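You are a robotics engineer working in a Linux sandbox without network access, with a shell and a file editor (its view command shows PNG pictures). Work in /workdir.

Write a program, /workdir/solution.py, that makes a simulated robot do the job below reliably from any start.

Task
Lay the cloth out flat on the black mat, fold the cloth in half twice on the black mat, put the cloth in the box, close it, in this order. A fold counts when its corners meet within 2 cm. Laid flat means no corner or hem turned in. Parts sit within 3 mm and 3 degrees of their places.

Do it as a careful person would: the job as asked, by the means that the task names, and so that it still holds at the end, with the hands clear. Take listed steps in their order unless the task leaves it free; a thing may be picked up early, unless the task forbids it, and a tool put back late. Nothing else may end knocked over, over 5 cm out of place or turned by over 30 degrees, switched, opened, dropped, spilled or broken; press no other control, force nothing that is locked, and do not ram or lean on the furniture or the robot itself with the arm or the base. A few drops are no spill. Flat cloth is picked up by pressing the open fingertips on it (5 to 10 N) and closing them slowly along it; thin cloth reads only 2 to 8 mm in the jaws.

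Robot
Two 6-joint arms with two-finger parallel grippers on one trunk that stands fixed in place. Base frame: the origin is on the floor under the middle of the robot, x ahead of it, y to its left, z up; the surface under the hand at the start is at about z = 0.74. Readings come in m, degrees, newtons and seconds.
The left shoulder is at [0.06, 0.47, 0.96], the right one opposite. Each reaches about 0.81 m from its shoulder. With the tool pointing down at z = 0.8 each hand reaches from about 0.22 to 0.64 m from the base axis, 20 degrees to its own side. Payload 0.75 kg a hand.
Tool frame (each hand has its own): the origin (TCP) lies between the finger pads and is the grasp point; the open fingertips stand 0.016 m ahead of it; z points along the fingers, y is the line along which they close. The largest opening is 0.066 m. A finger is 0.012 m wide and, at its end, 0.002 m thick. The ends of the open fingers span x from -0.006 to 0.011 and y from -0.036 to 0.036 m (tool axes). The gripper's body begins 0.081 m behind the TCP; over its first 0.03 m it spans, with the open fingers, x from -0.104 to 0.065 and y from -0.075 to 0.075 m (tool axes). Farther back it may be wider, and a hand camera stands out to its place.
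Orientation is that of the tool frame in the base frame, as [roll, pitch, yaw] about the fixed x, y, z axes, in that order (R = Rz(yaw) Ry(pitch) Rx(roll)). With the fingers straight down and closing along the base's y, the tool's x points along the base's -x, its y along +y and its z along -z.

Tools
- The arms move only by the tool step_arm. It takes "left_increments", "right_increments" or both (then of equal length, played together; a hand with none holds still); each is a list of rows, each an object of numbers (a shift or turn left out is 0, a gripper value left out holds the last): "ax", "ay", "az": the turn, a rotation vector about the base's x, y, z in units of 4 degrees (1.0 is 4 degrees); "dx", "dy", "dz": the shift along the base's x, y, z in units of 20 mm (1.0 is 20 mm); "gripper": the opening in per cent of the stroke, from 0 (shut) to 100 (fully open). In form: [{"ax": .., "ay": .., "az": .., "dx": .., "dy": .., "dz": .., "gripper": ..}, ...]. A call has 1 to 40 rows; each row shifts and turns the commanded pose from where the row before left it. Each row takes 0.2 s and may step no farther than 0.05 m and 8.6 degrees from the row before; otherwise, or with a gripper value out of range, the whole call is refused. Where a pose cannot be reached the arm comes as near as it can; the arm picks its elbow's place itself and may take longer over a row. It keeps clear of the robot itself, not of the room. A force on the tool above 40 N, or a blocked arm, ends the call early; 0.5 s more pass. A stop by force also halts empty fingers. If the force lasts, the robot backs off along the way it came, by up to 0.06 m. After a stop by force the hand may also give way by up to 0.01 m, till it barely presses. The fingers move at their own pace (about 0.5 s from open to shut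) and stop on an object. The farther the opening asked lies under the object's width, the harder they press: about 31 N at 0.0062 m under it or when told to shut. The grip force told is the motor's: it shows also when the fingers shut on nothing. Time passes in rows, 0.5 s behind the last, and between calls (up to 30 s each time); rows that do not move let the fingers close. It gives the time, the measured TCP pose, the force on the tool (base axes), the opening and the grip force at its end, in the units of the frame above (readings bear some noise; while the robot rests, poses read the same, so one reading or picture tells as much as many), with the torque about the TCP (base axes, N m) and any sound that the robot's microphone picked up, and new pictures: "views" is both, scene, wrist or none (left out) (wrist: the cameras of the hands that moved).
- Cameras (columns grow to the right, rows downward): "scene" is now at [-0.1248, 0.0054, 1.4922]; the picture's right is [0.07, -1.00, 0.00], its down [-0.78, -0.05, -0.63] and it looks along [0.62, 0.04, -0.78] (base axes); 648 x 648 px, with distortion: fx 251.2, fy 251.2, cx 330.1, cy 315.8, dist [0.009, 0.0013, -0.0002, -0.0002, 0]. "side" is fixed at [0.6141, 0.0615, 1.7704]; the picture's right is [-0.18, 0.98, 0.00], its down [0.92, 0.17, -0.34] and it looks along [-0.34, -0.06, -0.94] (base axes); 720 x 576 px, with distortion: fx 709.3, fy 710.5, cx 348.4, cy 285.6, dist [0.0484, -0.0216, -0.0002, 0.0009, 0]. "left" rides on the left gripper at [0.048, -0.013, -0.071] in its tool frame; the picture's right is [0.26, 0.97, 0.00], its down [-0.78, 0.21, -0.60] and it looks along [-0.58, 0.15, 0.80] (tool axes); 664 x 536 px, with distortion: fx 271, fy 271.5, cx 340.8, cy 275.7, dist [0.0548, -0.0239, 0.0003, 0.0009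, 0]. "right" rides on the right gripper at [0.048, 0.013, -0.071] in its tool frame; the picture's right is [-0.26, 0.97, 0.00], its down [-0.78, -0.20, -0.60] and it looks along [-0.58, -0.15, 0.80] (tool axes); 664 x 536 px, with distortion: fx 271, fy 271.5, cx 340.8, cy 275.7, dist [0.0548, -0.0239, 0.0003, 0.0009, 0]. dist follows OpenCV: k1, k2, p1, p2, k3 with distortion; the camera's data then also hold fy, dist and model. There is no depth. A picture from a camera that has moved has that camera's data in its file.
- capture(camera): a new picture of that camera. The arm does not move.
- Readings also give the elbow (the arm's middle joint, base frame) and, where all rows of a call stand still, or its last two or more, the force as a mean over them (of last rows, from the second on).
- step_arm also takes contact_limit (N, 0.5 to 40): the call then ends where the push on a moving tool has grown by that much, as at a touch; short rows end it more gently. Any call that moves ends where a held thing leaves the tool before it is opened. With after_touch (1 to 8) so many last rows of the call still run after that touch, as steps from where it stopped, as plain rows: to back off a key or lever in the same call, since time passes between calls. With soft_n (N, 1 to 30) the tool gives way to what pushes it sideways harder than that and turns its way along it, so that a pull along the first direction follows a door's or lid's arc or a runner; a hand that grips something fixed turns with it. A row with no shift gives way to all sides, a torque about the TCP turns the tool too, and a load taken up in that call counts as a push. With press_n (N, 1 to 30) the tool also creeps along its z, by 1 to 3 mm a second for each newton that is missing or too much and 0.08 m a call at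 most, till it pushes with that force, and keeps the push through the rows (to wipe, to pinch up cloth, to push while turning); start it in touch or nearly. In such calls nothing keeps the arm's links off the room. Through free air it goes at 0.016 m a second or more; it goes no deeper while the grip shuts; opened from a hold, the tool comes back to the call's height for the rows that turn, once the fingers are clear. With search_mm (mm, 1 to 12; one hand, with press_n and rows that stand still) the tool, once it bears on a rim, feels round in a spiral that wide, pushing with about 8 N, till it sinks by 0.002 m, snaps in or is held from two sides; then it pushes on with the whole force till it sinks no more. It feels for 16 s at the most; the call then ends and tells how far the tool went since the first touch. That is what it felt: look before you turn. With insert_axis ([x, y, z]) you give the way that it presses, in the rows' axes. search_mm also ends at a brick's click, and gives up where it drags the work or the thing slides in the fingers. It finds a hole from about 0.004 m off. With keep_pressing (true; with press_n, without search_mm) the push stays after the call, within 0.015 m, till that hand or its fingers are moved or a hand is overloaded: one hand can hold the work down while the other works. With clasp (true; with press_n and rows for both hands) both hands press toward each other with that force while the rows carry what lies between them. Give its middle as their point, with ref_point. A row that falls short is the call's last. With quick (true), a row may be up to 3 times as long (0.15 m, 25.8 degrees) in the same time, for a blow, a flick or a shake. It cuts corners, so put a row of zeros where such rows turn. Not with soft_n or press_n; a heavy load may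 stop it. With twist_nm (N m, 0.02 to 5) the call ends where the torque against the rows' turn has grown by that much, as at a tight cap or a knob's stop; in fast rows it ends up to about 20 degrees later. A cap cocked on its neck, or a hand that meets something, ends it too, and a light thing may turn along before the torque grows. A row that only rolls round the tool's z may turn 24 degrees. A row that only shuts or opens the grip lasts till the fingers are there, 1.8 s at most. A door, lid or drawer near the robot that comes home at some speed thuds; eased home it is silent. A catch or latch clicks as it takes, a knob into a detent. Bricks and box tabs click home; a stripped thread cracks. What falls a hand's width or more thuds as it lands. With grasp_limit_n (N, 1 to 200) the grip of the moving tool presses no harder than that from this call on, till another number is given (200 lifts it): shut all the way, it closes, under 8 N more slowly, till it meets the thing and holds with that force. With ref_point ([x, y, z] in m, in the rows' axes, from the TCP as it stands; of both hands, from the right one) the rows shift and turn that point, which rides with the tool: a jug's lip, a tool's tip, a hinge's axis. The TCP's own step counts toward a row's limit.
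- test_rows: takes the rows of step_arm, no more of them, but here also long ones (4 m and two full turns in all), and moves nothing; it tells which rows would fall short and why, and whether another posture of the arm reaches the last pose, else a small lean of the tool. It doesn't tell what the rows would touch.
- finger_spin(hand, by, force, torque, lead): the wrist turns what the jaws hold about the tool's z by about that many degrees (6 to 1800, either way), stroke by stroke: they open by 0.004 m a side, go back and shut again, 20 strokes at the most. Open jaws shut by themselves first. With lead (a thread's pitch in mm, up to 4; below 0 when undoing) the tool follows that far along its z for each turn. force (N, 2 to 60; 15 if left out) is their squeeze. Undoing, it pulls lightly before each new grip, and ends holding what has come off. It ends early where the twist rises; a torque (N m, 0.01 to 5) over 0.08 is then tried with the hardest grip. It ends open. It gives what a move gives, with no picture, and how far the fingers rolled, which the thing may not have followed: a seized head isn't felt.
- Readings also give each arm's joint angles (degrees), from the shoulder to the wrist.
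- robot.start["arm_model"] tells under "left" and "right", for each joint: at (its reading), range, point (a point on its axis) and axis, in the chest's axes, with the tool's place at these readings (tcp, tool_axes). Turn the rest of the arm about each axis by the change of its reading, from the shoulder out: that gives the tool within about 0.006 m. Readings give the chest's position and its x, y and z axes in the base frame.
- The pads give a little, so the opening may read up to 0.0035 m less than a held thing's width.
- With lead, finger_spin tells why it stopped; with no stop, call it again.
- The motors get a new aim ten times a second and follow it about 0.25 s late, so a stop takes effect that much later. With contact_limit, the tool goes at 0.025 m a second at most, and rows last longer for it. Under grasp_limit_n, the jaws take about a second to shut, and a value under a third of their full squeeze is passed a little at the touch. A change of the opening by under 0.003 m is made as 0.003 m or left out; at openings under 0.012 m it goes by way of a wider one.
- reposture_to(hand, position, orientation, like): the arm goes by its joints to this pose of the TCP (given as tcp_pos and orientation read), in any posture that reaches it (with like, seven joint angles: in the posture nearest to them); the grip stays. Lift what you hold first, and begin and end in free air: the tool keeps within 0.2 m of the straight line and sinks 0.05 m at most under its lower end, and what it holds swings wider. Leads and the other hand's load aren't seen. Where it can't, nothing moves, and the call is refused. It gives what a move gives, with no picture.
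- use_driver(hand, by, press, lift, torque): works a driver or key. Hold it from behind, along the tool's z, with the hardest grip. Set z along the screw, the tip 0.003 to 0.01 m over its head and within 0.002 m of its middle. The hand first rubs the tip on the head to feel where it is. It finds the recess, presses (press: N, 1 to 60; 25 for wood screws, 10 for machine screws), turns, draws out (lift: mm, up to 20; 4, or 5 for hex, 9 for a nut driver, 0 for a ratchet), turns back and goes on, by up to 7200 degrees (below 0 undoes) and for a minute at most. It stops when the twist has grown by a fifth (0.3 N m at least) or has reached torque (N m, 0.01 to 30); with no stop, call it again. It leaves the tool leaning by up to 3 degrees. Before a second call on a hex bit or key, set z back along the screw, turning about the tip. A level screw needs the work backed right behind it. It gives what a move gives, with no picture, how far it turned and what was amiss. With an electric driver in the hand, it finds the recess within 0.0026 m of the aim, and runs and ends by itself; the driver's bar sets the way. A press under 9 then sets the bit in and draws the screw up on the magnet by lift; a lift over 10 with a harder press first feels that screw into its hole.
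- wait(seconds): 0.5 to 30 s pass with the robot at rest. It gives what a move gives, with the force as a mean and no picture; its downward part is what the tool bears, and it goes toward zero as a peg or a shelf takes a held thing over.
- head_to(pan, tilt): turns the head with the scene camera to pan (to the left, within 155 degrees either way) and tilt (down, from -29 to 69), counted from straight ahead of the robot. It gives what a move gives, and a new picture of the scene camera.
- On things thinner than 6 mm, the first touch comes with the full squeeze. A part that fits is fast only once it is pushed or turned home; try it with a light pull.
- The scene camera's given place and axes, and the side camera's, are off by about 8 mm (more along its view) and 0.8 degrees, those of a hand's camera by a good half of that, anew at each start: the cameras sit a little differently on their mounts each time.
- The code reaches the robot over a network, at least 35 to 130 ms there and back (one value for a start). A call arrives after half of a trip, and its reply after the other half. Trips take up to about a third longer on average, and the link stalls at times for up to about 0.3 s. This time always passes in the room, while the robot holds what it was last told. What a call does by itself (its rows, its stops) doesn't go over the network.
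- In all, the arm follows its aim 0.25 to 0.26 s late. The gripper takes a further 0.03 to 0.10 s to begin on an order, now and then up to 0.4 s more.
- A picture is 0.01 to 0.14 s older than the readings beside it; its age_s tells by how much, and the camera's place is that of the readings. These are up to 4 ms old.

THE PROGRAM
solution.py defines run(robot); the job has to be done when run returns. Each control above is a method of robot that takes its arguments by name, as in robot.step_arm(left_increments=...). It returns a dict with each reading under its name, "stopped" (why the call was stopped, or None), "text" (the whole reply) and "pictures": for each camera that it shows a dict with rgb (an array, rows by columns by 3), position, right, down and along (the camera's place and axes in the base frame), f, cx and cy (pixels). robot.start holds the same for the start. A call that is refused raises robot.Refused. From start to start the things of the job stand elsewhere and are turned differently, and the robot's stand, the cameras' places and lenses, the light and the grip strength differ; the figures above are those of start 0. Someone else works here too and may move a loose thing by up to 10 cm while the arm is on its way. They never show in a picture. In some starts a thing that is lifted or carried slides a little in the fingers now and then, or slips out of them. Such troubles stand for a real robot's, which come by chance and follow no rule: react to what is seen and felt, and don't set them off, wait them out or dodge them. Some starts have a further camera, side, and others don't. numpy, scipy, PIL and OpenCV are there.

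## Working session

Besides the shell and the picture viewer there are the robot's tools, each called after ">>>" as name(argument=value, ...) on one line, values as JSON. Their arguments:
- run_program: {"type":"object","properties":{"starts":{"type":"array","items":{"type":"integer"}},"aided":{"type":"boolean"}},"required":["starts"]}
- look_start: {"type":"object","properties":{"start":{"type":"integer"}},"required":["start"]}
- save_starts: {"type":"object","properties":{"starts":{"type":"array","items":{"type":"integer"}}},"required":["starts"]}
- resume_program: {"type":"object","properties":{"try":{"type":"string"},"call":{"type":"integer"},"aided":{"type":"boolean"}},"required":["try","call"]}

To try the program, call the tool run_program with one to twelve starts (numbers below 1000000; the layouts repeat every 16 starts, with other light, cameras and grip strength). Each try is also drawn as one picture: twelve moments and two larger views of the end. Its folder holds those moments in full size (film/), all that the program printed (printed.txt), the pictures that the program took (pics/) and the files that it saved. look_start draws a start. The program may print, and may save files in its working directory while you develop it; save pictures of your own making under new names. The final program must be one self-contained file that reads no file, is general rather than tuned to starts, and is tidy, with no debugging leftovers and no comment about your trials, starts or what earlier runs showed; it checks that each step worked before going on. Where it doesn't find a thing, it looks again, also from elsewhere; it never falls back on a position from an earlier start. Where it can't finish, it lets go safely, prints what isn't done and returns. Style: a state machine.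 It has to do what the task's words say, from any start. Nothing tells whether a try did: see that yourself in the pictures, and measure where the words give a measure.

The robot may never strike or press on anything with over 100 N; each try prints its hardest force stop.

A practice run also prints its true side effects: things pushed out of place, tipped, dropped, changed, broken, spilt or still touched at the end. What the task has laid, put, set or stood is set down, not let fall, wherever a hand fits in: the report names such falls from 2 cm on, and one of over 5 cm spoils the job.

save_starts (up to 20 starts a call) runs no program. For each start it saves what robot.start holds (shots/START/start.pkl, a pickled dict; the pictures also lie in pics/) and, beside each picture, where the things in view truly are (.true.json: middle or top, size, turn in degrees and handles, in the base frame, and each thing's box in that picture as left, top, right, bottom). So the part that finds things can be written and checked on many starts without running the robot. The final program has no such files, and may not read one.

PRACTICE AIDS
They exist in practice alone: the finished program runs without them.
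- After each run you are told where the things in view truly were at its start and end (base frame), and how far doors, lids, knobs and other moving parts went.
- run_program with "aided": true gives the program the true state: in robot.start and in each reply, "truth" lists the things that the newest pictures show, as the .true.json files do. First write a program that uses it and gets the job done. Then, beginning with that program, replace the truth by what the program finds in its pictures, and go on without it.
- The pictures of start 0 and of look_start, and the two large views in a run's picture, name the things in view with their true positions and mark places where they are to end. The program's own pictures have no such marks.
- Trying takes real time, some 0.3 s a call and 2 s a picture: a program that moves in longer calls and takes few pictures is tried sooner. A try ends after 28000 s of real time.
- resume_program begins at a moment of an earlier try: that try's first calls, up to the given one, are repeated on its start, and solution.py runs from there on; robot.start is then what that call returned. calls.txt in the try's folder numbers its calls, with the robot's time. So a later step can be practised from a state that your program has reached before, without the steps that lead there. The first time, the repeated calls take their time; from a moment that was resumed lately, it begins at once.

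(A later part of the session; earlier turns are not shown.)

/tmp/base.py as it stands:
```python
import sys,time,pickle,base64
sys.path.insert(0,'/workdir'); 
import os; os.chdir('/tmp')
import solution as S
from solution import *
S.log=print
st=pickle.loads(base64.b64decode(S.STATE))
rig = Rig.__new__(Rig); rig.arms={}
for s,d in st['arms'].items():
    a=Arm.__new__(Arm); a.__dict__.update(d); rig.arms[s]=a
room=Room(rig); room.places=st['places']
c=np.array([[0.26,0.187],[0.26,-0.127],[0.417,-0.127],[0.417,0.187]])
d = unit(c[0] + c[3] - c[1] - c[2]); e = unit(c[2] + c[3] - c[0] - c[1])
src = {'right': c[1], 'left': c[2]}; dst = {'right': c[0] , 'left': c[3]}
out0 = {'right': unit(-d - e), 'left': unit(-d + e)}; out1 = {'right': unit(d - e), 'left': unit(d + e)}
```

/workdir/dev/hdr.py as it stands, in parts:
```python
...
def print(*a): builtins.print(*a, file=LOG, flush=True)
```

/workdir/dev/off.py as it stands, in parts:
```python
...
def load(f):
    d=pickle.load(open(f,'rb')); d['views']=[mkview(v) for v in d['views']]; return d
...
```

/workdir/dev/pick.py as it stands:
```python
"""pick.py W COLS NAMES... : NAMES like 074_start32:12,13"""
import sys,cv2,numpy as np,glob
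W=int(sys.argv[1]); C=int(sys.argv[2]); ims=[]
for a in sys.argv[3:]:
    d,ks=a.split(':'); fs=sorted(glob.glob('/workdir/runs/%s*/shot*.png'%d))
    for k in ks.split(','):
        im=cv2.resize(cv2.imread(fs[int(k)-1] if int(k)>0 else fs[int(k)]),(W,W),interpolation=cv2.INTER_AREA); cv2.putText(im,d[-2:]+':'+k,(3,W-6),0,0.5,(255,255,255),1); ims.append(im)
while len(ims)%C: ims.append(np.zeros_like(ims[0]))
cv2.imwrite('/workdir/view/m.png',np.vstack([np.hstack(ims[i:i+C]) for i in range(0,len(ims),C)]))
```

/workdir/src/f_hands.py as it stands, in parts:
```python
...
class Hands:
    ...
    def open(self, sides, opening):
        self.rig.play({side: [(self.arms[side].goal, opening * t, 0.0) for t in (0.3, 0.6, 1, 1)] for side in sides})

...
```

```bash
cd /workdir; cat dev/full.py; cat dev/common.py | head -150; cat dev/mk.sh dev/mkm.sh dev/final.sh; cat dev/base.py
```

```text
import traceback
def run(robot):
    global JOB
    job = Job(robot); JOB = Lab(job.rig, job.room); JOB.limit = 720
    V = int(abs(robot.start['left_tcp_pos'][0] * 1e4 + robot.start['right_tcp_pos'][1] * 1e4 + 0.5))
    Folder.FOLD_BITE = ((0.006, 0.052), (0.002, 0.042))[V % 2]; log('VARIANT', Folder.FOLD_BITE)
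    def stop():
        if job.rig.reply['time'] > 640: raise SystemExit
        job.folder.retrieve(job.eyes.contents()[0]); return 'spread'
    job.return_box = stop
    try: job.run()
    except SystemExit: log('TIME')
    except Exception: log(traceback.format_exc())
    log('END t=%.0f' % job.rig.reply['time'], job.visits); JOB.truth('end')

def save_state(rig, room, tag='state', extra=None):
    arms = {}
    for s, a in rig.arms.items():
        d = dict(a.__dict__); d['lens'] = {k: v for k, v in a.lens.items() if k != 'rgb'}; arms[s] = d
    pickle.dump(dict(arms=arms, scene=rig.scene_error, places=room.places, extra=extra, t=rig.reply['time']), open(tag + '.pkl', 'wb'))
    log('SAVED', tag, 'time', rig.reply['time'])

def load_state(robot):
    import base64
    global WHICH
    WHICH = min(STATES, key=lambda k: abs(STATES[k][0] - robot.start['time'])); log('STATE', WHICH, robot.start['time'])
    st = pickle.loads(base64.b64decode(STATES[WHICH][1]))
    rig = Rig.__new__(Rig); rig.robot = robot; rig.arms = {}; rig.scene_error = st['scene']; rig.stopped = ''
    for s, d in st['arms'].items():
        a = Arm.__new__(Arm); a.__dict__.update(d); rig.arms[s] = a
    rig.take(robot.wait(seconds=0.5))
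    for a in rig.arms.values(): a.rebase()
    room = Room(rig); room.places = st['places']
    return rig, room, st['extra']

def topview(view, centre, half=0.06, px=400, z=0.742):
    g = np.stack(np.meshgrid(np.linspace(half, -half, px), np.linspace(half, -half, px), indexing='ij'), -1).reshape(-1, 2) + np.asarray(centre)[:2]
    v, seen = sample(view, view.rgb, np.c_[g, np.full(len(g), z)])
    return (v * seen[:, None]).reshape(px, px, 3)[..., ::-1].astype(np.uint8).copy()

SHOTS = []
def shot(im, text=''):
    im = im.copy(); cv2.putText(im, text, (4, 18), 0, 0.6, (0, 0, 255), 2); SHOTS.append(im); builtins.print(text, file=open('shots.txt', 'a')); cv2.imwrite('shot%02d.png' % len(SHOTS), im)
def mosaic(views,c,half=0.21,px=420,z=0.743):
    g=np.stack(np.meshgrid(np.linspace(half,-half,px),np.linspace(half,-half,px),indexing='ij'),-1).reshape(-1,2)+c
    P=np.c_[g,np.full(len(g),z)]; best=np.full(len(g),1e9); out=np.zeros((len(g),3))
    for v in views:
        im=balanced(v); val,seen=sample(v,im,P); gain=2.9/np.median(im[yellowness(v)>0.3][:,0]) if (yellowness(v)>0.3).sum()>50 else 1
        cost=np.linalg.norm(P[:,:2]-v.C[:2],axis=1)+(5 if v.name=='scene' else 0); cost[~seen]=1e9
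        k=cost<best; out[k]=val[k]*gain; best[k]=cost[k]
    return np.clip(out*72,0,255).reshape(px,px,3)[...,::-1].astype(np.uint8).copy(), lambda p:(int((half-(p[1]-c[1]))/(2*half)*px),int((half-(p[0]-c[0]))/(2*half)*px))

class Lab:
    def __init__(s, rig, room):
        s.rig, s.room = rig, room; s.n = 0; s.t = None; s.oc = np.zeros((4, 3)); s.text = ''
        s.aided = 'truth' in rig.robot.start
    def get(s, name):
        if not s.aided: return None
        for cam in ('side', 'scene'):
            try: t = thing(s.rig.robot.capture(camera=cam), name)
            except s.rig.robot.Refused: continue
            if t: return t
    def truth(s, text=''):
        t = s.t = s.get('cloth')
        if not t: return
        s.oc = oc = np.array(t['own_corners'])
        log('TRUTH', text, 't=%.0f' % s.rig.reply['time'], 'open', t['lies_open'], 'top', t['top_z'], 'sides', [round(1000 * norm(oc[i] - oc[i - 1])) for i in range(4)], 'max', round(1000 * max(norm(a - b) for a in oc for b in oc)), t['own_corners'])
        return oc
    def dump(s, views, tag='snap', **more):
        s.n += 1
        pickle.dump(dict(views=[{k: v for k, v in w.__dict__.items() if k not in ('relative', 'yellow')} for w in views], truth=s.t, places=s.room.places, text=s.text, **more), open('%s%02d.pkl' % (tag, s.n), 'wb'))
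    def record(s, o):
        s.truth('look %d %s' % (s.n + 1, s.text)); s.dump(o.views)
        lo, hi = o.points.min(0), o.points.max(0)
        im, s.px = mosaic(o.views, (lo + hi) / 2, max(0.14, (hi - lo).max() / 2 + 0.03), 480)
        if s.t:
            for i, p in enumerate(s.oc): cv2.circle(im, s.px(p), 2, (0, 0, 255), -1); cv2.putText(im, str(i), (s.px(p)[0] + 4 + 9 * (i % 2), s.px(p)[1] + 12 * (i // 2)), 0, 0.45, (255, 255, 255), 1)
        shot(im, '%d %s %.2f' % (s.n, s.text, s.t['lies_open'] if s.t else -1)); s.last = len(SHOTS)
    def mark(s, points, colour=(0, 255, 0)):
        im = SHOTS[s.last - 1]
        for p in points: cv2.circle(im, s.px(p), 9, colour, 2)
        cv2.imwrite('shot%02d.png' % s.last, im)
    def label(s, p):
        d = np.linalg.norm(s.oc[:, :2] - p, axis=1); return 'c%d/%dmm' % (d.argmin(), 1000 * d.min())
    def chosen(s, tips, grips):
        log('CHOSEN', [(k, s.label(t.point), round(t.doubt, 1)) for k, t in tips.items()], [(round(g.closing), round(lean_of(g.pose)), round(g.cost)) for g in grips]); s.mark([t.point for t in tips.values()])
    def hung(s, span):
        log('SPAN', round(span, 3), [s.rig.arms[k].opening for k in SIDES])
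    def side_shot(s, text):
        shot(s.rig.look('scene').rgb[130:430, 190:490, ::-1].repeat(2, 0).repeat(2, 1), text)
    def close_up(s, side, text):
        a = s.rig.arms[side]; v = s.rig.look(side); u = v.project(tip_of((a.p, a.R)))[0].astype(int)
        shot(cv2.resize(v.rgb[u[1] - 150:u[1] + 150, u[0] - 150:u[0] + 150, ::-1], None, fx=1.6, fy=1.6), text)

def _tips(s, text, routes):
    s.truth(text + ' ' + str({k: tip_of(s.rig.arms[k].pose_at(s.rig.arms[k].q)).round(4).tolist() for k in routes}))
    for k in routes: s.close_up(k, text)
Lab.tips = _tips
def _wide(s, side, text):
    v = s.rig.look(side); shot(v.rgb[100:400, 190:490, ::-1][::-1, ::-1].repeat(2, 0).repeat(2, 1), text)
def _box_shot(s, views):
    s.text = 'box'; s.truth('box'); s.dump(views); shot(mosaic(views, s.room.places['box'][:2], 0.16, 480, 0.75)[0], 'box')
def _enter(s, job, state):
    s.text = state; log('== %s %d t=%.0f' % (state, job.visits[state], s.rig.reply['time']))
    if state in ('fold_once', 'fold_twice', 'stow', 'return_box') or state == 'spread' and job.visits[state] == 1:
        save_state(s.rig, s.room, '%s%d' % (state, job.visits[state]), dict(home=job.home, held=job.spreader.held))
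    if s.rig.reply['time'] > s.limit and state == 'spread': raise SystemExit
Lab.wide, Lab.box_shot, Lab.enter, Lab.limit = _wide, _box_shot, _enter, 1e9
def corner_report(o, sq, text):
    if not JOB.t: return
    rows = []
    for k in range(4):
        i = int(np.linalg.norm(JOB.oc[:, :2] - sq.corners[k], axis=1).argmin()); d = sq.corners[k] - JOB.oc[i, :2]
        rows.append('k%d=c%d in%.0f lat%.0f z%.0f b%.0f' % (k, i, 1000 * d @ sq.outward[k], 1000 * d @ across(sq.outward[k]), 1000 * (JOB.oc[i, 2] - TABLE), 1000 * sq.blunt[k]))
    log('CORNERS', text, ' | '.join(rows))
    ims = [mosaic(o.views, p - u * 0.025, 0.05, 240)[0] for p, u in zip(sq.corners, sq.outward)]
    shot(np.vstack([np.hstack([ims[3], ims[2]]), np.hstack([ims[0], ims[1]])]), text)
def _box_side(s, text):
    shot(s.rig.look('scene').rgb[170:410, 80:320, ::-1].repeat(2, 0).repeat(2, 1), text)
Lab.box_side = _box_side
#!/bin/bash
cd /workdir; cat src/[a-y]_*.py dev/devhdr.py dev/common.py "$@" > solution.py; python3 -m py_compile solution.py && echo built
#!/bin/bash
# mkm.sh "RUN:TAG RUN:TAG" files...
cd /workdir; list=$1; shift
python3 - <<P
import base64,pickle,re
S={}
for it in "$list".split():
    run,tag=it.split(':'); b=open('runs/%s/%s.pkl'%(run,tag),'rb').read(); t=pickle.loads(b)['t']; S[it]=(t,base64.b64encode(b).decode())
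    print(it,[l.split()[0] for l in open('runs/%s/calls.txt'%run) if re.search(r'\b%s\b'%re.escape('%.1f'%t),l[:60])])
open('dev/_state.py','w').write('STATES=%r\n'%S)
P
dev/mk.sh dev/_state.py "$@"
#!/bin/bash
# builds the self-contained program
cd /workdir; python3 - <<'P'
import glob, re
text = ''.join(open(f).read() for f in sorted(glob.glob('src/[a-z]_*.py')))
text = '\n'.join(l for l in text.split('\n') if not l.rstrip().endswith('#dev'))
text = re.sub(r'\n{4,}', '\n\n\n', text)
open('solution.py', 'w').write(text)
assert 'JOB' not in text and ' log(' not in text
P
python3 -m py_compile solution.py && wc -l solution.py
def setup(robot, resume=False):
    global JOB, rig, room, L, E, H, S, M, F, EXTRA
    if resume: rig, room, EXTRA = load_state(robot)
    else: rig = Rig(robot); room = Room(rig)
    JOB = L = Lab(rig, room)
    E = Eyes(rig, room); H = Hands(rig, room); S = Spreader(rig, room, E, H); M = Mover(rig, room, E); F = Folder(rig, room, H)

def clear():
    for _ in range(5):
        if square(room.places['lid'], BOX_HALF)[:, 1].max() < -0.30: break
        M.move_lid('right', [np.array([0.36, -0.47, 90.0 * k]) for k in range(4)]); rig.park(); E.watch(rig.look('scene'))
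    for _ in range(4):
        if square(room.places['box'], BOX_HALF)[:, 1].min() > 0.225: break
        M.slide_box(np.array([0.41, 0.39])); rig.park(); E.watch(rig.look('scene'))
    log('CLEARED', room.places, L.get('box lid'), L.get('cloth box'))

import traceback
def guard(f, *a):
    try: return f(*a)
    except Trouble as e:
        log('TROUBLE', f.__name__, e); H.let_go(SIDES)

def look(text):
    L.text = text; o = E.cloth(); sq = Square(o); return o, sq

def spread4(text):
    oc = L.oc; k = np.argsort(oc[:, 2]); m = oc[:, :2].mean(0)
    log('RESULT', text, 'max %.0f' % (1000 * max(norm(a - b) for a in oc for b in oc)), ' '.join('c%d(%.0f,%.0f,%.0f)' % (i, *(1000 * (oc[i, :2] - m)), 1000 * (oc[i, 2] - TABLE)) for i in range(4)), 'top', L.t and L.t['top_z'], 'open', L.t and L.t['lies_open'])
```

```bash
cd /workdir; for d in runs/085_start*; do if grep -q "taken" $d/log.txt; then echo $d; grep -E "taken|way |in 0|INTO|TRUTH.*(packet|felt|box)|THICK" $d/log.txt | cut -c1-230; fi; done | head -90
```

```text
runs/085_start64
TRUTH look 8 check_packet t=529 open 0.27 top 0.758 sides [4, 9, 8, 13] max 14 [[0.457, 0.071, 0.754], [0.457, 0.073, 0.745], [0.45, 0.073, 0.742], [0.453, 0.072, 0.755]]
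  THICK [3.02 3.01]
TRUTH felt t=555 open 0.27 top 0.758 sides [5, 9, 6, 13] max 13 [[0.453, 0.075, 0.754], [0.455, 0.075, 0.745], [0.45, 0.073, 0.742], [0.449, 0.078, 0.754]]
TRUTH taken 0.0027 t=578 open 0.23 top 0.79 sides [5, 5, 4, 7] max 8 [[0.448, 0.071, 0.748], [0.449, 0.069, 0.744], [0.445, 0.069, 0.742], [0.443, 0.073, 0.748]]
  INTO -138.27178428399492 -139.09158449737035
TRUTH way 0.0027 t=594 open 0.11 top 1.002 sides [13, 26, 23, 32] max 36 [[0.561, 0.533, 0.819], [0.55, 0.517, 0.802], [0.53, 0.528, 0.802], [0.551, 0.539, 0.824]]
TRUTH in 0.0027 t=600 open 0.21 top 0.791 sides [12, 14, 25, 11] max 25 [[0.493, 0.439, 0.759], [0.497, 0.436, 0.746], [0.485, 0.457, 0.752], [0.486, 0.446, 0.753]]
TRUTH box t=612 open 0.24 top 0.776 sides [12, 14, 25, 10] max 25 [[0.493, 0.439, 0.759], [0.498, 0.436, 0.746], [0.485, 0.457, 0.752], [0.486, 0.447, 0.753]]
TRUTH box t=619 open 0.24 top 0.776 sides [12, 14, 25, 10] max 25 [[0.493, 0.439, 0.759], [0.498, 0.436, 0.746], [0.485, 0.457, 0.752], [0.486, 0.447, 0.753]]
runs/085_start69
TRUTH look 9 check_packet t=574 open 0.28 top 0.761 sides [20, 18, 16, 23] max 26 [[0.448, 0.089, 0.744], [0.432, 0.087, 0.753], [0.424, 0.078, 0.742], [0.445, 0.069, 0.741]]
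  THICK [1.18 2.67]
TRUTH felt t=604 open 0.28 top 0.762 sides [22, 18, 17, 23] max 27 [[0.448, 0.091, 0.742], [0.435, 0.086, 0.753], [0.424, 0.078, 0.743], [0.445, 0.069, 0.741]]
TRUTH taken 0.0074 t=625 open 0.25 top 0.783 sides [21, 23, 13, 24] max 28 [[0.443, 0.084, 0.742], [0.423, 0.081, 0.753], [0.42, 0.077, 0.741], [0.44, 0.063, 0.741]]
  INTO -179.37093824052553 -136.41616715077518
TRUTH way 0.0072 t=639 open 0.11 top 1.0 sides [29, 17, 21, 18] max 32 [[0.62, 0.402, 0.801], [0.624, 0.412, 0.814], [0.615, 0.394, 0.808], [0.607, 0.386, 0.822]]
TRUTH in 0.0072 t=645 open 0.24 top 0.792 sides [34, 20, 26, 15] max 41 [[0.521, 0.396, 0.749], [0.509, 0.411, 0.754], [0.498, 0.389, 0.747], [0.495, 0.374, 0.745]]
TRUTH box t=659 open 0.26 top 0.782 sides [33, 20, 26, 16] max 41 [[0.52, 0.395, 0.75], [0.509, 0.411, 0.755], [0.498, 0.389, 0.748], [0.495, 0.374, 0.745]]
runs/085_start70
TRUTH look 7 check_packet t=515 open 0.27 top 0.77 sides [25, 14, 27, 16] max 33 [[0.448, 0.087, 0.752], [0.448, 0.079, 0.741], [0.425, 0.094, 0.741], [0.424, 0.094, 0.757]]
  THICK [1.22 2.08]
TRUTH felt t=545 open 0.27 top 0.77 sides [27, 10, 27, 15] max 30 [[0.451, 0.085, 0.749], [0.448, 0.08, 0.741], [0.425, 0.094, 0.741], [0.426, 0.094, 0.756]]
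TRUTH taken 0.0022 t=568 open 0.25 top 0.774 sides [25, 11, 27, 18] max 28 [[0.444, 0.082, 0.751], [0.443, 0.078, 0.741], [0.421, 0.094, 0.741], [0.419, 0.083, 0.755]]
  INTO -89.52536370081904 -129.12161891267533
TRUTH way 0.0022 t=584 open 0.13 top 0.994 sides [33, 76, 48, 61] max 104 [[0.425, 0.583, 0.814], [0.443, 0.529, 0.764], [0.412, 0.559, 0.784], [0.401, 0.598, 0.83]]
TRUTH in 0.0022 t=590 open 0.23 top 0.789 sides [29, 43, 67, 17] max 71 [[0.413, 0.471, 0.754], [0.453, 0.482, 0.766], [0.389, 0.478, 0.745], [0.385, 0.466, 0.756]]
TRUTH box t=602 open 0.23 top 0.791 sides [28, 42, 68, 16] max 70 [[0.413, 0.471, 0.754], [0.453, 0.482, 0.763], [0.388, 0.478, 0.745], [0.385, 0.466, 0.755]]
TRUTH box t=609 open 0.23 top 0.791 sides [28, 42, 68, 16] max 70 [[0.413, 0.471, 0.754], [0.453, 0.482, 0.763], [0.388, 0.478, 0.745], [0.385, 0.466, 0.755]]
runs/085_start74
TRUTH look 9 check_packet t=579 open 0.27 top 0.765 sides [18, 17, 12, 32] max 32 [[0.459, 0.052, 0.752], [0.453, 0.063, 0.741], [0.451, 0.075, 0.742], [0.446, 0.053, 0.765]]
  THICK [1.64 3.87]
TRUTH felt t=607 open 0.28 top 0.761 sides [22, 17, 10, 34] max 34 [[0.46, 0.051, 0.748], [0.454, 0.065, 0.741], [0.451, 0.075, 0.742], [0.441, 0.047, 0.758]]
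TRUTH taken 0.0032 t=629 open 0.24 top 0.786 sides [25, 20, 12, 39] max 39 [[0.456, 0.044, 0.749], [0.45, 0.061, 0.741], [0.446, 0.072, 0.742], [0.434, 0.038, 0.758]]
  INTO -137.3078071557476 -145.7174338530507
TRUTH way 0.0031 t=644 open 0.09 top 1.009 sides [31, 34, 23, 70] max 70 [[0.582, 0.521, 0.833], [0.552, 0.527, 0.819], [0.53, 0.524, 0.812], [0.58, 0.538, 0.859]]
TRUTH in 0.0031 t=650 open 0.2 top 0.797 sides [28, 35, 25, 56] max 61 [[0.5, 0.425, 0.745], [0.477, 0.452, 0.745], [0.459, 0.47, 0.746], [0.48, 0.421, 0.764]]
TRUTH box t=663 open 0.23 top 0.778 sides [28, 34, 26, 56] max 60 [[0.499, 0.423, 0.746], [0.478, 0.45, 0.745], [0.461, 0.469, 0.746], [0.479, 0.419, 0.765]]
runs/085_start75
TRUTH look 11 check_packet t=653 open 0.26 top 0.76 sides [12, 9, 15, 12] max 17 [[0.46, 0.076, 0.748], [0.459, 0.068, 0.744], [0.449, 0.079, 0.741], [0.45, 0.08, 0.753]]
  THICK [2.67 3.61]
TRUTH felt t=680 open 0.26 top 0.761 sides [11, 10, 16, 11] max 17 [[0.461, 0.077, 0.748], [0.459, 0.068, 0.744], [0.449, 0.08, 0.741], [0.452, 0.081, 0.752]]
TRUTH taken 0.0029 t=702 open 0.23 top 0.787 sides [10, 10, 16, 10] max 16 [[0.456, 0.073, 0.748], [0.455, 0.064, 0.744], [0.446, 0.077, 0.741], [0.447, 0.076, 0.751]]
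  INTO -98.05287118340188 -136.84505081860348
TRUTH way 0.0029 t=717 open 0.12 top 1.007 sides [14, 13, 33, 43] max 43 [[0.438, 0.638, 0.846], [0.443, 0.626, 0.847], [0.429, 0.602, 0.829], [0.428, 0.636, 0.856]]
TRUTH in 0.0029 t=723 open 0.22 top 0.791 sides [8, 13, 29, 18] max 29 [[0.434, 0.486, 0.749], [0.439, 0.475, 0.745], [0.413, 0.487, 0.745], [0.428, 0.482, 0.753]]
TRUTH box t=741 open 0.25 top 0.78 sides [9, 13, 29, 16] max 29 [[0.434, 0.485, 0.75], [0.44, 0.474, 0.745], [0.414, 0.486, 0.745], [0.427, 0.481, 0.753]]
runs/085_start76
TRUTH look 13 check_packet t=809 open 0.26 top 0.789 sides [22, 26, 29, 24] max 29 [[0.444, 0.089, 0.741], [0.447, 0.065, 0.751], [0.428, 0.085, 0.743], [0.444, 0.067, 0.741]]
  THICK [1.13 3.06]
TRUTH felt t=838 open 0.26 top 0.788 sides [22, 27, 28, 22] max 28 [[0.446, 0.089, 0.741], [0.449, 0.064, 0.751], [0.432, 0.085, 0.743], [0.444, 0.067, 0.741]]
TRUTH taken 0.003 t=860 open 0.21 top 0.799 sides [21, 25, 32, 28] max 32 [[0.44, 0.082, 0.741], [0.441, 0.059, 0.751], [0.42, 0.082, 0.743], [0.438, 0.061, 0.741]]
  INTO -107.07286962039242 -137.22264258016057
TRUTH way 0.003 t=875 open 0.12 top 1.012 sides [43, 46, 76, 87] max 87 [[0.477, 0.548, 0.817], [0.512, 0.539, 0.845], [0.462, 0.595, 0.856], [0.447, 0.517, 0.821]]
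TRUTH in 0.003 t=881 open 0.18 top 0.805 sides [64, 46, 67, 58] max 74 [[0.439, 0.452, 0.745], [0.476, 0.425, 0.752], [0.415, 0.453, 0.745], [0.409, 0.395, 0.748]]
TRUTH box t=899 open 0.2 top 0.81 sides [65, 46, 65, 61] max 73 [[0.438, 0.453, 0.745], [0.475, 0.426, 0.752], [0.417, 0.455, 0.745], [0.41, 0.394, 0.746]]
runs/085_start78
TRUTH box t=217 open 0.19 top 1.116 sides [213, 251, 176, 297] max 382 [[0.428, 0.475, 0.886], [0.376, 0.275, 0.744], [0.493, 0.39, 0.809], [0.414, 0.425, 1.093]]
TRUTH box t=275 open 0.23 top 0.793 sides [131, 97, 36, 123] max 131 [[0.429, 0.073, 0.759], [0.46, -0.017, 0.741], [0.451, 0.015, 0.755], [0.331, -0.012, 0.744]]
TRUTH look 5 check_packet t=283 open 0.23 top 0.793 sides [131, 97, 36, 123] max 131 [[0.429, 0.073, 0.759], [0.46, -0.017, 0.741], [0.451, 0.015, 0.755], [0.331, -0.012, 0.744]]
TRUTH look 13 check_packet t=748 open 0.27 top 0.76 sides [7, 17, 11, 17] max 23 [[0.439, 0.07, 0.757], [0.435, 0.075, 0.741], [0.445, 0.072, 0.744], [0.444, 0.066, 0.76]]
  THICK [2.24 3.2 ]
TRUTH felt t=785 open 0.27 top 0.759 sides [11, 19, 10, 19] max 20 [[0.436, 0.068, 0.759], [0.435, 0.075, 0.741], [0.445, 0.073, 0.742], [0.436, 0.059, 0.752]]
TRUTH taken 0.0032 t=823 open 0.23 top 0.794 sides [12, 21, 9, 21] max 23 [[0.428, 0.064, 0.759], [0.433, 0.073, 0.741], [0.44, 0.07, 0.746], [0.428, 0.054, 0.753]]
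  INTO -146.37811505912518 -140.4155165923489
TRUTH way 0.0032 t=838 open 0.12 top 1.002 sides [12, 63, 37, 25] max 63 [[0.571, 0.489, 0.838], [0.523, 0.48, 0.798], [0.548, 0.494, 0.821], [0.56, 0.486, 0.841]]
TRUTH in 0.0032 t=844 open 0.18 top 0.803 sides [15, 38, 16, 27] max 38 [[0.465, 0.416, 0.751], [0.428, 0.412, 0.745], [0.438, 0.424, 0.745], [0.455, 0.405, 0.754]]
TRUTH box t=863 open 0.2 top 0.791 sides [15, 32, 22, 17] max 32 [[0.458, 0.423, 0.75], [0.428, 0.412, 0.745], [0.447, 0.423, 0.745], [0.452, 0.41, 0.754]]
```

```bash
cd /workdir; ls -t dev/e*.py | head -14; for f in 47 48 49 50; do echo "--- e$f"; cat dev/e$f.py | cut -c1-220 | head -48; done
```

```text
dev/e52.py
dev/e51.py
dev/e50.py
dev/e49.py
dev/e48.py
dev/e47.py
dev/e46.py
dev/e44.py
dev/e45.py
dev/e43.py
dev/e42.py
dev/e40.py
dev/e41.py
dev/e39.py
--- e47
def go(sq, ks, mode, way, flip=False):
    """ks: left, right corner"""
    pts = dict(zip(SIDES, (sq.corners[k] for k in ks))); outs = dict(zip(SIDES, (sq.outward[k] for k in ks)))
    line = unit(pts['left'] - pts['right']); inward = across(line) * np.sign(across(line) @ (sq.middle - pts['left']))
    W = 0.046
    if mode == 'edge':
        outs = {s: line * SIGN[s] for s in SIDES}; spots = {s: pts[s] - outs[s] * (0.010 + W / 2) + inward * 0.008 for s in SIDES}; final = {s: direction(90 * SIGN[s]) for s in SIDES}
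    else:
        spots = {s: pts[s] - outs[s] * (0.011 + W / 2) for s in SIDES}; final = {s: direction(SIGN[s] * (90 - 45 * way)) for s in SIDES}
    grips = room.together(*[room.grips(s, spots[s], heading(outs[s]), W, leeway=15) for s in SIDES], 0.04)
    log('GO', mode, way, [(round(g.closing), round(lean_of(g.pose))) for g in grips])
    H.approach(grips)
    if not H.pinch(grips, lift=0.02): H.let_go(SIDES); return
    for s in SIDES: L.wide(s, 'held ' + mode)
    first = {s: H.closing(s) for s in SIDES}; closing = {s: first[s] + wrap(heading(final[s]) - heading(outs[s])) for s in SIDES}
    span = H.span(); mid = (H.tip('left') + H.tip('right'))[:2] / 2
    start, end = (0.23, 0.585) if way > 0 else (0.66, 0.285)
    H.carry({s: [(at_height(H.tip(s), 0.84), first[s]), ((0.43, SIGN[s] * span / 2, 1.07), closing[s])] for s in SIDES})
    span = H.stretch(0.40); log('SPAN', span); span -= 0.010; L.truth('hang')
    drop = 0.305 if mode == 'edge' else 0.29
    course = ((start, 0.74 + drop + 0.035), (start + way * 0.01, 0.74 + drop), (start + way * 0.10, 0.74 + drop - 0.04), (end - way * 0.11, 0.83), (end - way * 0.04, 0.775), (end, 0.754))
    H.carry({s: [((x, -0.005 + SIGN[s] * span / 2, z), closing[s]) for x, z in course] for s in SIDES})
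    L.truth('laid')
    H.unpinch(final, 0.056)

def run(robot):
    setup(robot, True)
    o, sq = look('flat'); corner_report(o, sq, 'start')
    for ks, mode, way in (((3, 2), 'edge', 1), ((0, 1), 'diag', -1), ((3, 2), 'edge', -1)):
        guard(go, sq, ks, mode, way); o, sq = look(mode); corner_report(o, sq, mode)
--- e48
def iron(sq, ks, force=3.0, start=0.065):
    """ks: left corner, right corner of one diagonal"""
    ks = dict(zip(SIDES, ks)); out = {s: sq.outward[k] for s, k in ks.items()}
    ends = {s: room.grips(s, sq.corners[k] + out[s] * 0.006, heading(out[s]), 0.0, leeway=30)[0] for s, k in ks.items()}
    poses = {s: moved(g.pose, -out[s] * (start + 0.006)) for s, g in ends.items()}
    log('IRON', ks, [(round(g.closing), round(lean_of(g.pose))) for g in ends.values()])
    H.approach([Grip(s, p, None, 0.0, 0) for s, p in poses.items()])
    for s in SIDES:
        H.touch_down({OTHER[s]: poses[OTHER[s]]}, 10.0)
        if H.tip(s)[2] < TABLE + 0.01: rig.go({s: raised(H.pose(s), 0.012)})
        H.touch_down({s: poses[s]}, force)
        H.drag({s: poses[s]}, {s: out[s] * (start + 0.006)}, force); L.wide(s, 'ironed'); L.truth('ironed ' + s)
        rig.follow({s: [raised(H.pose(s), 0.035), raised(poses[s], 0.035)]})
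    H.lift_off(SIDES)

def flip(sq, ks, way):
    tips = {s: Tip(0, OUTLINE.rim[np.linalg.norm(OUTLINE.rim - sq.corners[k], axis=1).argmin()], sq.outward[k], 0) for s, k in zip(SIDES, ks)}
    grips = room.together(*[S.corner_grips(s, tips[s], S.SHALLOW) for s in SIDES], 0.04)
    H.approach(grips)
    if not H.pinch(grips, lift=0.02, tries=2): H.let_go(SIDES); return
    for s in SIDES: L.wide(s, 'held')
    final = {s: -direction(SIGN[s] * (90 - 45 * way)) for s in SIDES}
    first = {s: H.closing(s) for s in SIDES}; twist = {s: wrap(heading(final[s]) - heading(tips[s].outward)) for s in SIDES}
    span = H.span() - 0.02
    start, end = (0.23, 0.585) if way > 0 else (0.66, 0.285)
    H.carry({s: [(at_height(H.tip(s), 0.84), first[s]), ((0.36, SIGN[s] * span / 2, 1.08), first[s] + twist[s] / 2)] for s in SIDES})
    span = H.stretch(0.40); log('SPAN', span); span -= 0.010; L.truth('hang')
    course = ((start, 1.075, 0.5), (start + way * 0.01, 1.045, 0.5), (start + way * 0.10, 1.005, 0.6), (end - way * 0.11, 0.83, 1), (end - way * 0.04, 0.775, 1), (end, 0.752, 1))
    H.carry({s: [((x, -0.005 + SIGN[s] * span / 2, z), first[s] + twist[s] * t) for x, z, t in course] for s in SIDES})
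    L.truth('laid')
    for s in SIDES: L.wide(s, 'laid')
    H.let_go(SIDES)

def run(robot):
    global OUTLINE
    setup(robot, True)
    OUTLINE, sq = look('flat'); corner_report(OUTLINE, sq, 'start')
    guard(flip, sq, (0, 1), 1); o, sq = look('flipped'); corner_report(o, sq, 'flipped')
    save_state(rig, room, 'flipped')
    for ks in ((0, 2), (3, 1)): guard(iron, sq, ks)
    o, sq = look('ironed'); corner_report(o, sq, 'ironed')
    save_state(rig, room, 'ironed')
--- e49
def run(robot):
    setup(robot, True)
    o, sq = look('flat'); corner_report(o, sq, 'start')
    for ks in ((0, 2), (3, 1)): guard(H.iron, {s: (sq.corners[k], sq.outward[k]) for s, k in zip(SIDES, ks)})
    o, sq = look('ironed'); corner_report(o, sq, 'ironed'); save_state(rig, room, 'ironed')
    guard(F.once, sq); o, sq = look('strip'); save_state(rig, room, 'strip')
    guard(F.twice, o, sq); o, sq = look('packet'); spread4('packet'); save_state(rig, room, 'packet')
    guard(H.iron, {'left': (sq.corners[0], sq.outward[0])}, 0.055, 0.0); L.truth('ironed'); spread4('ironed')
--- e50
def run(robot):
    setup(robot, True)
    o, sq = look('strip')
    guard(F.twice, o, sq); o, sq = look('packet'); spread4('packet'); save_state(rig, room, 'packet')
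```

```bash
cd /workdir; ls runs | tail -40 | tr '\n' ' '; cat -n runs/085_start75/shots.txt | tail -12; cat -n runs/085_start64/shots.txt | tail -12
```

```text
074_start38 074_start39 074_start41 074_start42 074_start43 074_start45 074_start46 075_start32 076_start32 077_start32 078_start32 079_start48 079_start49 079_start50 079_start51 079_start52 079_start53 079_start54 079_start55 079_start57 079_start58 079_start59 079_start61 080_start48 081_start48 082_start48 083_start48 084_start48 085_start64 085_start65 085_start66 085_start67 085_start68 085_start69 085_start70 085_start74 085_start75 085_start76 085_start78 085_start79     17	look check_strip
    18	layers
    19	first
    20	again
    21	back
    22	crest
    23	held
    24	hang
    25	look check_packet
    26	taken
    27	way
    28	box
    13	again
    14	back
    15	crest
    16	held
    17	hang
    18	look check_packet
    19	taken
    20	way
    21	box
    22	box
    23	look spread
    24	look spread
```

```bash
cd /workdir; python3 dev/pick.py 400 4 085_start75:24,25,26,27 085_start64:17,18,19,20; grep -l -i "apex\|corners\[1\]\|corners\[3\]" dev/e*.py | tr '\n' ' '
```

```text
dev/e40.py dev/e42.py dev/e43.py dev/e44.py 
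```

View /workdir/view/m.png

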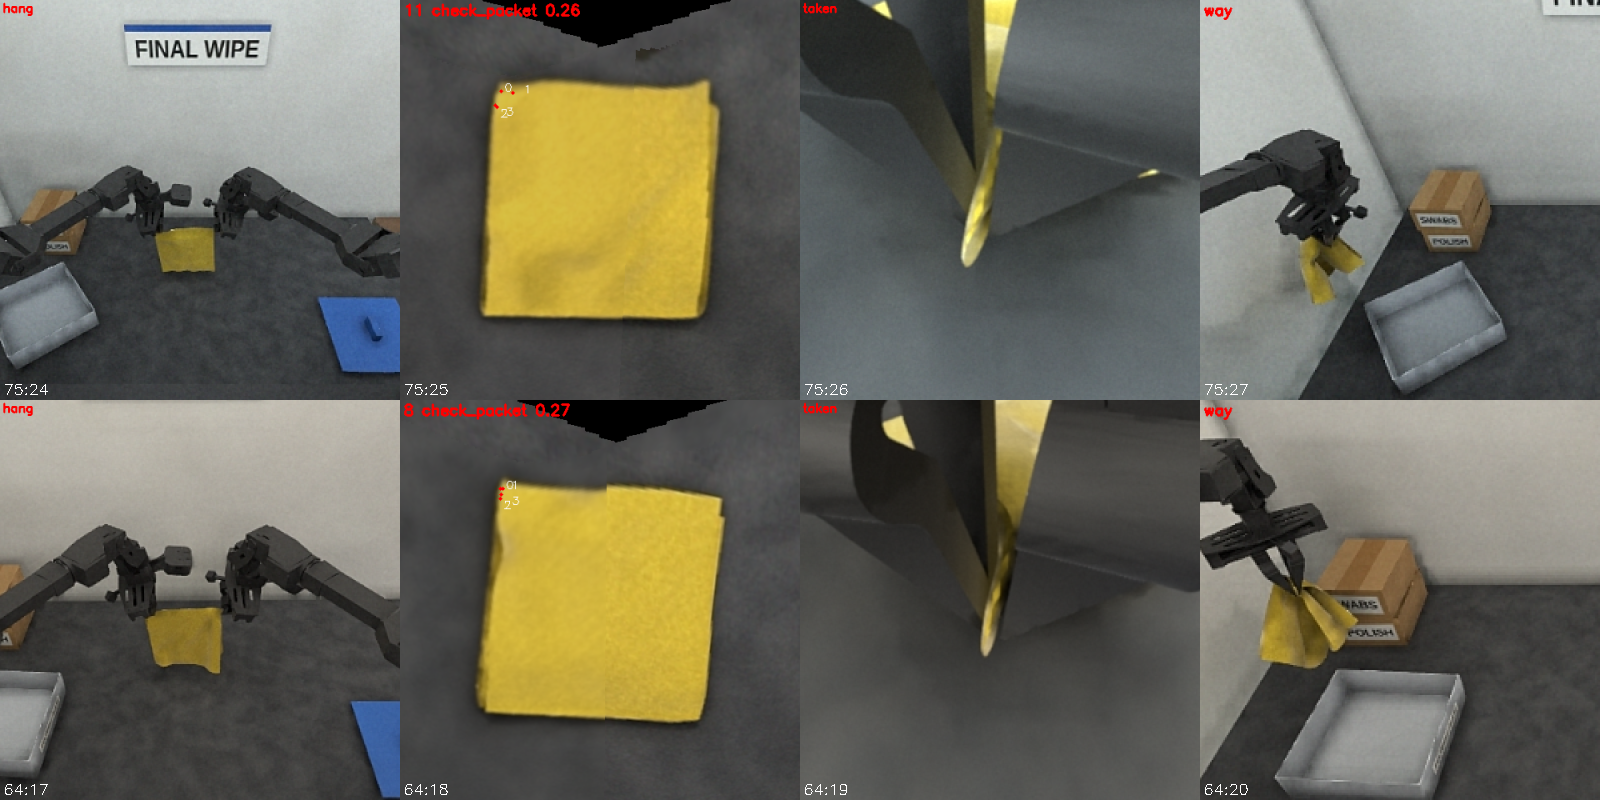

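```bash
cd /workdir; for f in 42 43 44; do echo "--- e$f"; cat dev/e$f.py | cut -c1-200 | head -42; done; grep -l -i "scoop\|cgrip\|c_grip" dev/e*.py
```

```text
--- e42
def wide(side, text):
    v = rig.look(side); shot(v.rgb[100:400, 190:490, ::-1][::-1, ::-1].repeat(2, 0).repeat(2, 1), text)

def twice(outline, square, BACK=0.020, LEAN=28, W=0.052, STRETCH=0.004):
    hands = H
    along = unit(square.corners[0] + square.corners[3] - square.corners[1] - square.corners[2]); line = -across(along)
    depths = (outline.rim[np.abs((outline.rim - square.middle) @ along) < 0.03] - square.middle) @ line
    hem, fold = (square.middle + line * np.median(part) for part in (depths[depths < 0], depths[depths > 0]))
    def at(inset): return with_tip(at_height(hem + line * inset, TABLE + 0.004), hand_axes(heading(along), LEAN))
    def rep(text): log(text, ((hands.tip('left')[:2] - hem) @ np.c_[line, along] * 1000).round(1), round(1000 * (hands.tip('left')[2] - TABLE), 1), rig.arms['left'].opening); wide('left', text)
    rig.park(['right'])
    hands.approach([Grip('left', at(0.016), None, W, 0)])
    hands.touch_down({'left': at(0.016)}, 5.0); rep('down')
    hands.shove({'left': line * BACK}, 5.0); hands.touch_down({'left': at(0)}, 5.0, settle=False); rep('shoved'); L.truth('shoved')
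    rig.go({'left': raised(hands.pose('left'), 0.014)})
    hands.touch_down({'left': at(0.010)}); rep('on lower')
    rights = [g for g in room.grips('right', fold - line * 0.006, heading(along), W) if rig.spaces([at(0.032), raised(at(0.032), 0.015)], [raised(g.pose, z) for z in (0, 0.015)]).min() > 0.0]
    right = rights[0]; log('right', right.closing, lean_of(right.pose), rig.spaces([at(0.032), raised(at(0.032), 0.015)], [raised(right.pose, z) for z in (0, 0.015)]))
    rig.swing({"right": raised(moved(right.pose, -along * 0.10), 0.06)}, W, rest=0); rig.follow({"right": [raised(moved(right.pose, -along * 0.07), 0.025), raised(right.pose, 0.02)]}, rest=0)
    hands.touch_down({'right': right.pose})
    hands.shut(SIDES); rep('ridge'); L.truth('ridge'); log('openings', [rig.arms[k].opening for k in SIDES])
    rig.go({'left': raised(hands.pose('left'), 0.004)}); rig.go({'left': raised(at(0.010), 0.010)}, opening=0.026, rest=2); rep('open')
    hands.touch_down({'left': at(0.030)}, 5.0); rep('on upper')
    hands.shove({'left': -line * (BACK - 0.004)}, 5.0); hands.touch_down({'left': at(0)}, 5.0, settle=False); rep('back'); L.truth('back')
    hands.shut(['left'], (0.5, 0.0)); rep('shut')
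    hands.keep_going({k: [raised(hands.pose(k), 0.025)] for k in SIDES}, step=0.01)
    log('PINCH', [rig.arms[k].opening for k in SIDES]); wide('left', 'held'); L.truth('held')
    if not all(map(hands.holds, SIDES)): hands.let_go(SIDES); return False
    F.STRETCH = STRETCH
    F.lay(np.array([(hem[0] + fold[0]) / 2, 0.10]), direction(-90.0), F.COURSE2, 180.0)
    return True

def run(robot):
    setup(robot, True)
    o, sq = look('fold1')
    if guard(twice, o, sq): o, sq = look('fold2'); spread4('fold2'); save_state(rig, room, 'f2')
--- e43
def wide(side, text):
    v = rig.look(side); shot(v.rgb[100:400, 190:490, ::-1][::-1, ::-1].repeat(2, 0).repeat(2, 1), text)

def scoop(grip, force=5.0):
    hands, side = H, grip.side; arm = rig.arms[side]
    hands.touch_down({side: grip.closed_to(grip.opening)}, force)
    start = grip.closed_to(grip.opening)
    log(' down', ((arm.p - start[0]) * 1000).round(1)); wide(side, 'down')
    extra = UP * (arm.p[2] - start[0][2])
    lead = grip.inward * 0.003
    for opening in [grip.opening] * 4 + list(np.arange(grip.opening - 0.005, 0.012, -0.005)) + [0.0]:
        p, R = moved(grip.closed_to(opening), lead)
        rig.play({side: [(arm.joints_for(p + extra, R), opening, force)] * (1 if opening else 4)}, contact=True)
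        lag = (p - arm.p)[:2]
        log('  scoop', round(opening * 1000), (lag * 1000).round(1), (extra * 1000).round(1), round((arm.p[2] - p[2]) * 1000, 1), arm.opening, arm.force)
        pull = extra[:2] + lag * min(1.0, 0.006 / max(norm(lag), 1e-9))
        extra[:2] = pull * min(1.0, 0.022 / max(norm(pull), 1e-9))
        if abs(opening - 0.021) < 0.002: wide(side, 'half')
    hands.keep_going({side: [raised(hands.pose(side), 0.008)]}, step=0.01)

def twice(outline, square, BITE=0.028, BEHIND=0.014, W=0.052):
    hands = H
    along = unit(square.corners[0] + square.corners[3] - square.corners[1] - square.corners[2]); line = -across(along)
    depths = (outline.rim[np.abs((outline.rim - square.middle) @ along) < 0.03] - square.middle) @ line
    hem, fold = (square.middle + line * np.median(part) for part in (depths[depths < 0], depths[depths > 0]))
    opening = BITE + 0.008
    grip = room.grips("left", hem + line * (BITE - 0.003 - opening / 2) + along * BEHIND, heading(line), opening)[0]; grip.inward = line
    log('left', grip.closing, lean_of(grip.pose))
    rig.park(['right']); hands.approach([grip]); scoop(grip)
    log('SCOOP', rig.arms['left'].opening, ((hands.tip('left')[:2] - hem) @ np.c_[line, along] * 1000).round(1), hands.tip('left')[2]); wide('left', 'held'); L.truth('scooped')
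    if not hands.holds('left'): hands.let_go(['left']); return False
    tip = at_height(hem + line * (BITE - 0.006) + along * BEHIND, TABLE + 0.010)
    lefts = [Grip('left', with_tip(tip, leaned(hand_axes(grip.closing), line, lean)), grip.closing, 0, lean * 0.4) for lean in range(0, 46, 3)]
    lefts = [g for g in lefts if rig.arms['left'].margin(*g.pose) > 3 and room.clearance(*g.pose) > 0.008]
    left, right = room.together(lefts, room.grips('right', fold - line * 0.006, heading(along), W), 0.016)
    log('leans', lean_of(left.pose), lean_of(right.pose), right.closing, rig.spaces([left.pose], [raised(right.pose, z) for z in (0, 0.02)]))
    hands.keep_going({'left': [left.pose]}, step=0.01)
    rig.swing({"right": raised(moved(right.pose, -along * 0.10), 0.06)}, W, rest=0); rig.follow({"right": [raised(moved(right.pose, -along * 0.07), 0.025), raised(right.pose, 0.02)]}, rest=0)
    ok = hands.pinch([right], tries=3)
    log('PINCH', [rig.arms[k].opening for k in SIDES], ((hands.tip('right')[:2] - fold) @ np.c_[line, along] * 1000).round(1)); wide('right', 'held'); L.truth('held')
    if not all(map(hands.holds, SIDES)): hands.let_go(SIDES); return False
    F.lay(np.array([(hem[0] + fold[0]) / 2, 0.10]), direction(-90.0), F.COURSE2, 180.0)
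--- e44
def wide(side, text):
    v = rig.look(side); shot(v.rgb[100:400, 190:490, ::-1][::-1, ::-1].repeat(2, 0).repeat(2, 1), text)

def twice(outline, square, BACK=0.020, LEAN=18, W=0.052, HEEL=0.004):
    hands = H
    along = unit(square.corners[0] + square.corners[3] - square.corners[1] - square.corners[2]); line = -across(along)
    depths = (outline.rim[np.abs((outline.rim - square.middle) @ along) < 0.03] - square.middle) @ line
    hem, fold = (square.middle + line * np.median(part) for part in (depths[depths < 0], depths[depths > 0]))
    R = hand_axes(heading(along), LEAN); heel = np.array([0.008, 0, TIP])
    def at(inset, side=0.0): return at_height(hem + line * inset + along * side, TABLE + 0.002) - R @ heel, R
    def where():
        p = rig.arms['left'].p + rig.arms['left'].R @ heel
        return np.r_[(p[:2] - hem) @ np.c_[line, along], p[2] - TABLE]
    def rep(text): log(text, (where() * 1000).round(1), rig.arms['left'].opening, rig.arms['left'].force); wide('left', text)
    def touch(inset):
        off = np.zeros(2)
        for _ in range(3):
            hands.touch_down({'left': at(inset - off[0], -off[1])})
            miss = where()[:2] - [inset, 0]
            log('  miss', miss * 1000); off += 0.5 * miss
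            if abs(miss[0]) < 0.0016 and abs(miss[1]) < 0.003 or _ == 2: break
            rig.go({'left': raised(hands.pose('left'), 0.03)})
    rig.park(['right'])
    hands.approach([Grip('left', at(0.012), None, W, 0)])
    touch(-0.006); rep('mat'); rig.go({'left': raised(hands.pose('left'), 0.03)})
    hands.touch_down({'left': at(0.012)}); rep('upper')
    hands.press(['left'], 6.0)
    hands.shove({'left': line * BACK}, 6.0); hands.press(['left'], 6.0); rep('shoved'); L.truth('shoved')
    rig.go({'left': raised(hands.pose('left'), 0.03)})
    touch(HEEL); rep('on lower')
    hands.shut(['left'], (0.8, 0.55)); rep('half'); hands.shut(['left'], (0.5, 0.0)); rep('shut')
    hands.keep_going({'left': [raised(hands.pose('left'), 0.012)]}, step=0.01); rep('held'); L.truth('held')
    if not hands.holds('left'): hands.let_go(['left']); return False
    tip = at_height(hem + line * 0.008, TABLE + 0.012)
    lefts = [Grip('left', with_tip(tip, hand_axes(heading(along), lean)), heading(along), 0, lean * 0.4) for lean in range(LEAN, 46, 3)]
    lefts = [g for g in lefts if rig.arms['left'].margin(*g.pose) > 3 and room.clearance(*g.pose) > 0.008]
    left, right = room.together(lefts, room.grips('right', fold - line * 0.006, heading(along), W), 0.016)
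    log('leans', lean_of(left.pose), lean_of(right.pose), right.closing, rig.spaces([left.pose], [raised(right.pose, z) for z in (0, 0.02)]))
    hands.keep_going({'left': [left.pose]}, step=0.01)
    rig.swing({"right": raised(moved(right.pose, -along * 0.10), 0.06)}, W, rest=0); rig.follow({"right": [raised(moved(right.pose, -along * 0.07), 0.035), raised(right.pose, 0.025)]}, rest=0)
    ok = hands.pinch([right], tries=3)
    log('PINCH', [rig.arms[k].opening for k in SIDES], ((hands.tip('right')[:2] - fold) @ np.c_[line, along] * 1000).round(1)); wide('right', 'held'); L.truth('held')
dev/e43.py
```

```bash
cd /workdir; python3 - <<'P'
import pickle,glob
s=pickle.load(open(sorted(glob.glob('shots/0/start.pkl'))[0],'rb'))
m=s['arm_model']['left']; print(m['range']); print(m.keys())
P
grep -h "RESULT" runs/07[0-8]_start*/log.txt | tail -40 | cut -c1-170
```

```text
[[-175.0, 175.0], [-104.0, 70.0], [0.0, 0.0], [2.0, 178.0], [-175.0, 175.0], [-105.0, 126.0], [-175.0, 175.0]]
dict_keys(['at', 'range', 'point', 'axis', 'slides', 'tcp', 'tool_axes'])
RESULT fold2 max 151 c0(64,42,8) c1(76,5,1) c2(-66,-35,14) c3(-74,-11,7) top 0.774 open 0.32
RESULT fold2 max 6 c0(-0,3,5) c1(-2,0,4) c2(2,0,2) c3(1,-3,6) top 0.762 open 0.25
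RESULT packet max 286 c0(3,131,22) c1(3,-141,1) c2(-7,-135,1) c3(2,145,1) top 0.772 open 0.4
RESULT ironed max 296 c0(-19,147,5) c1(11,-147,1) c2(2,-141,1) c3(6,141,1) top 0.771 open 0.42
```

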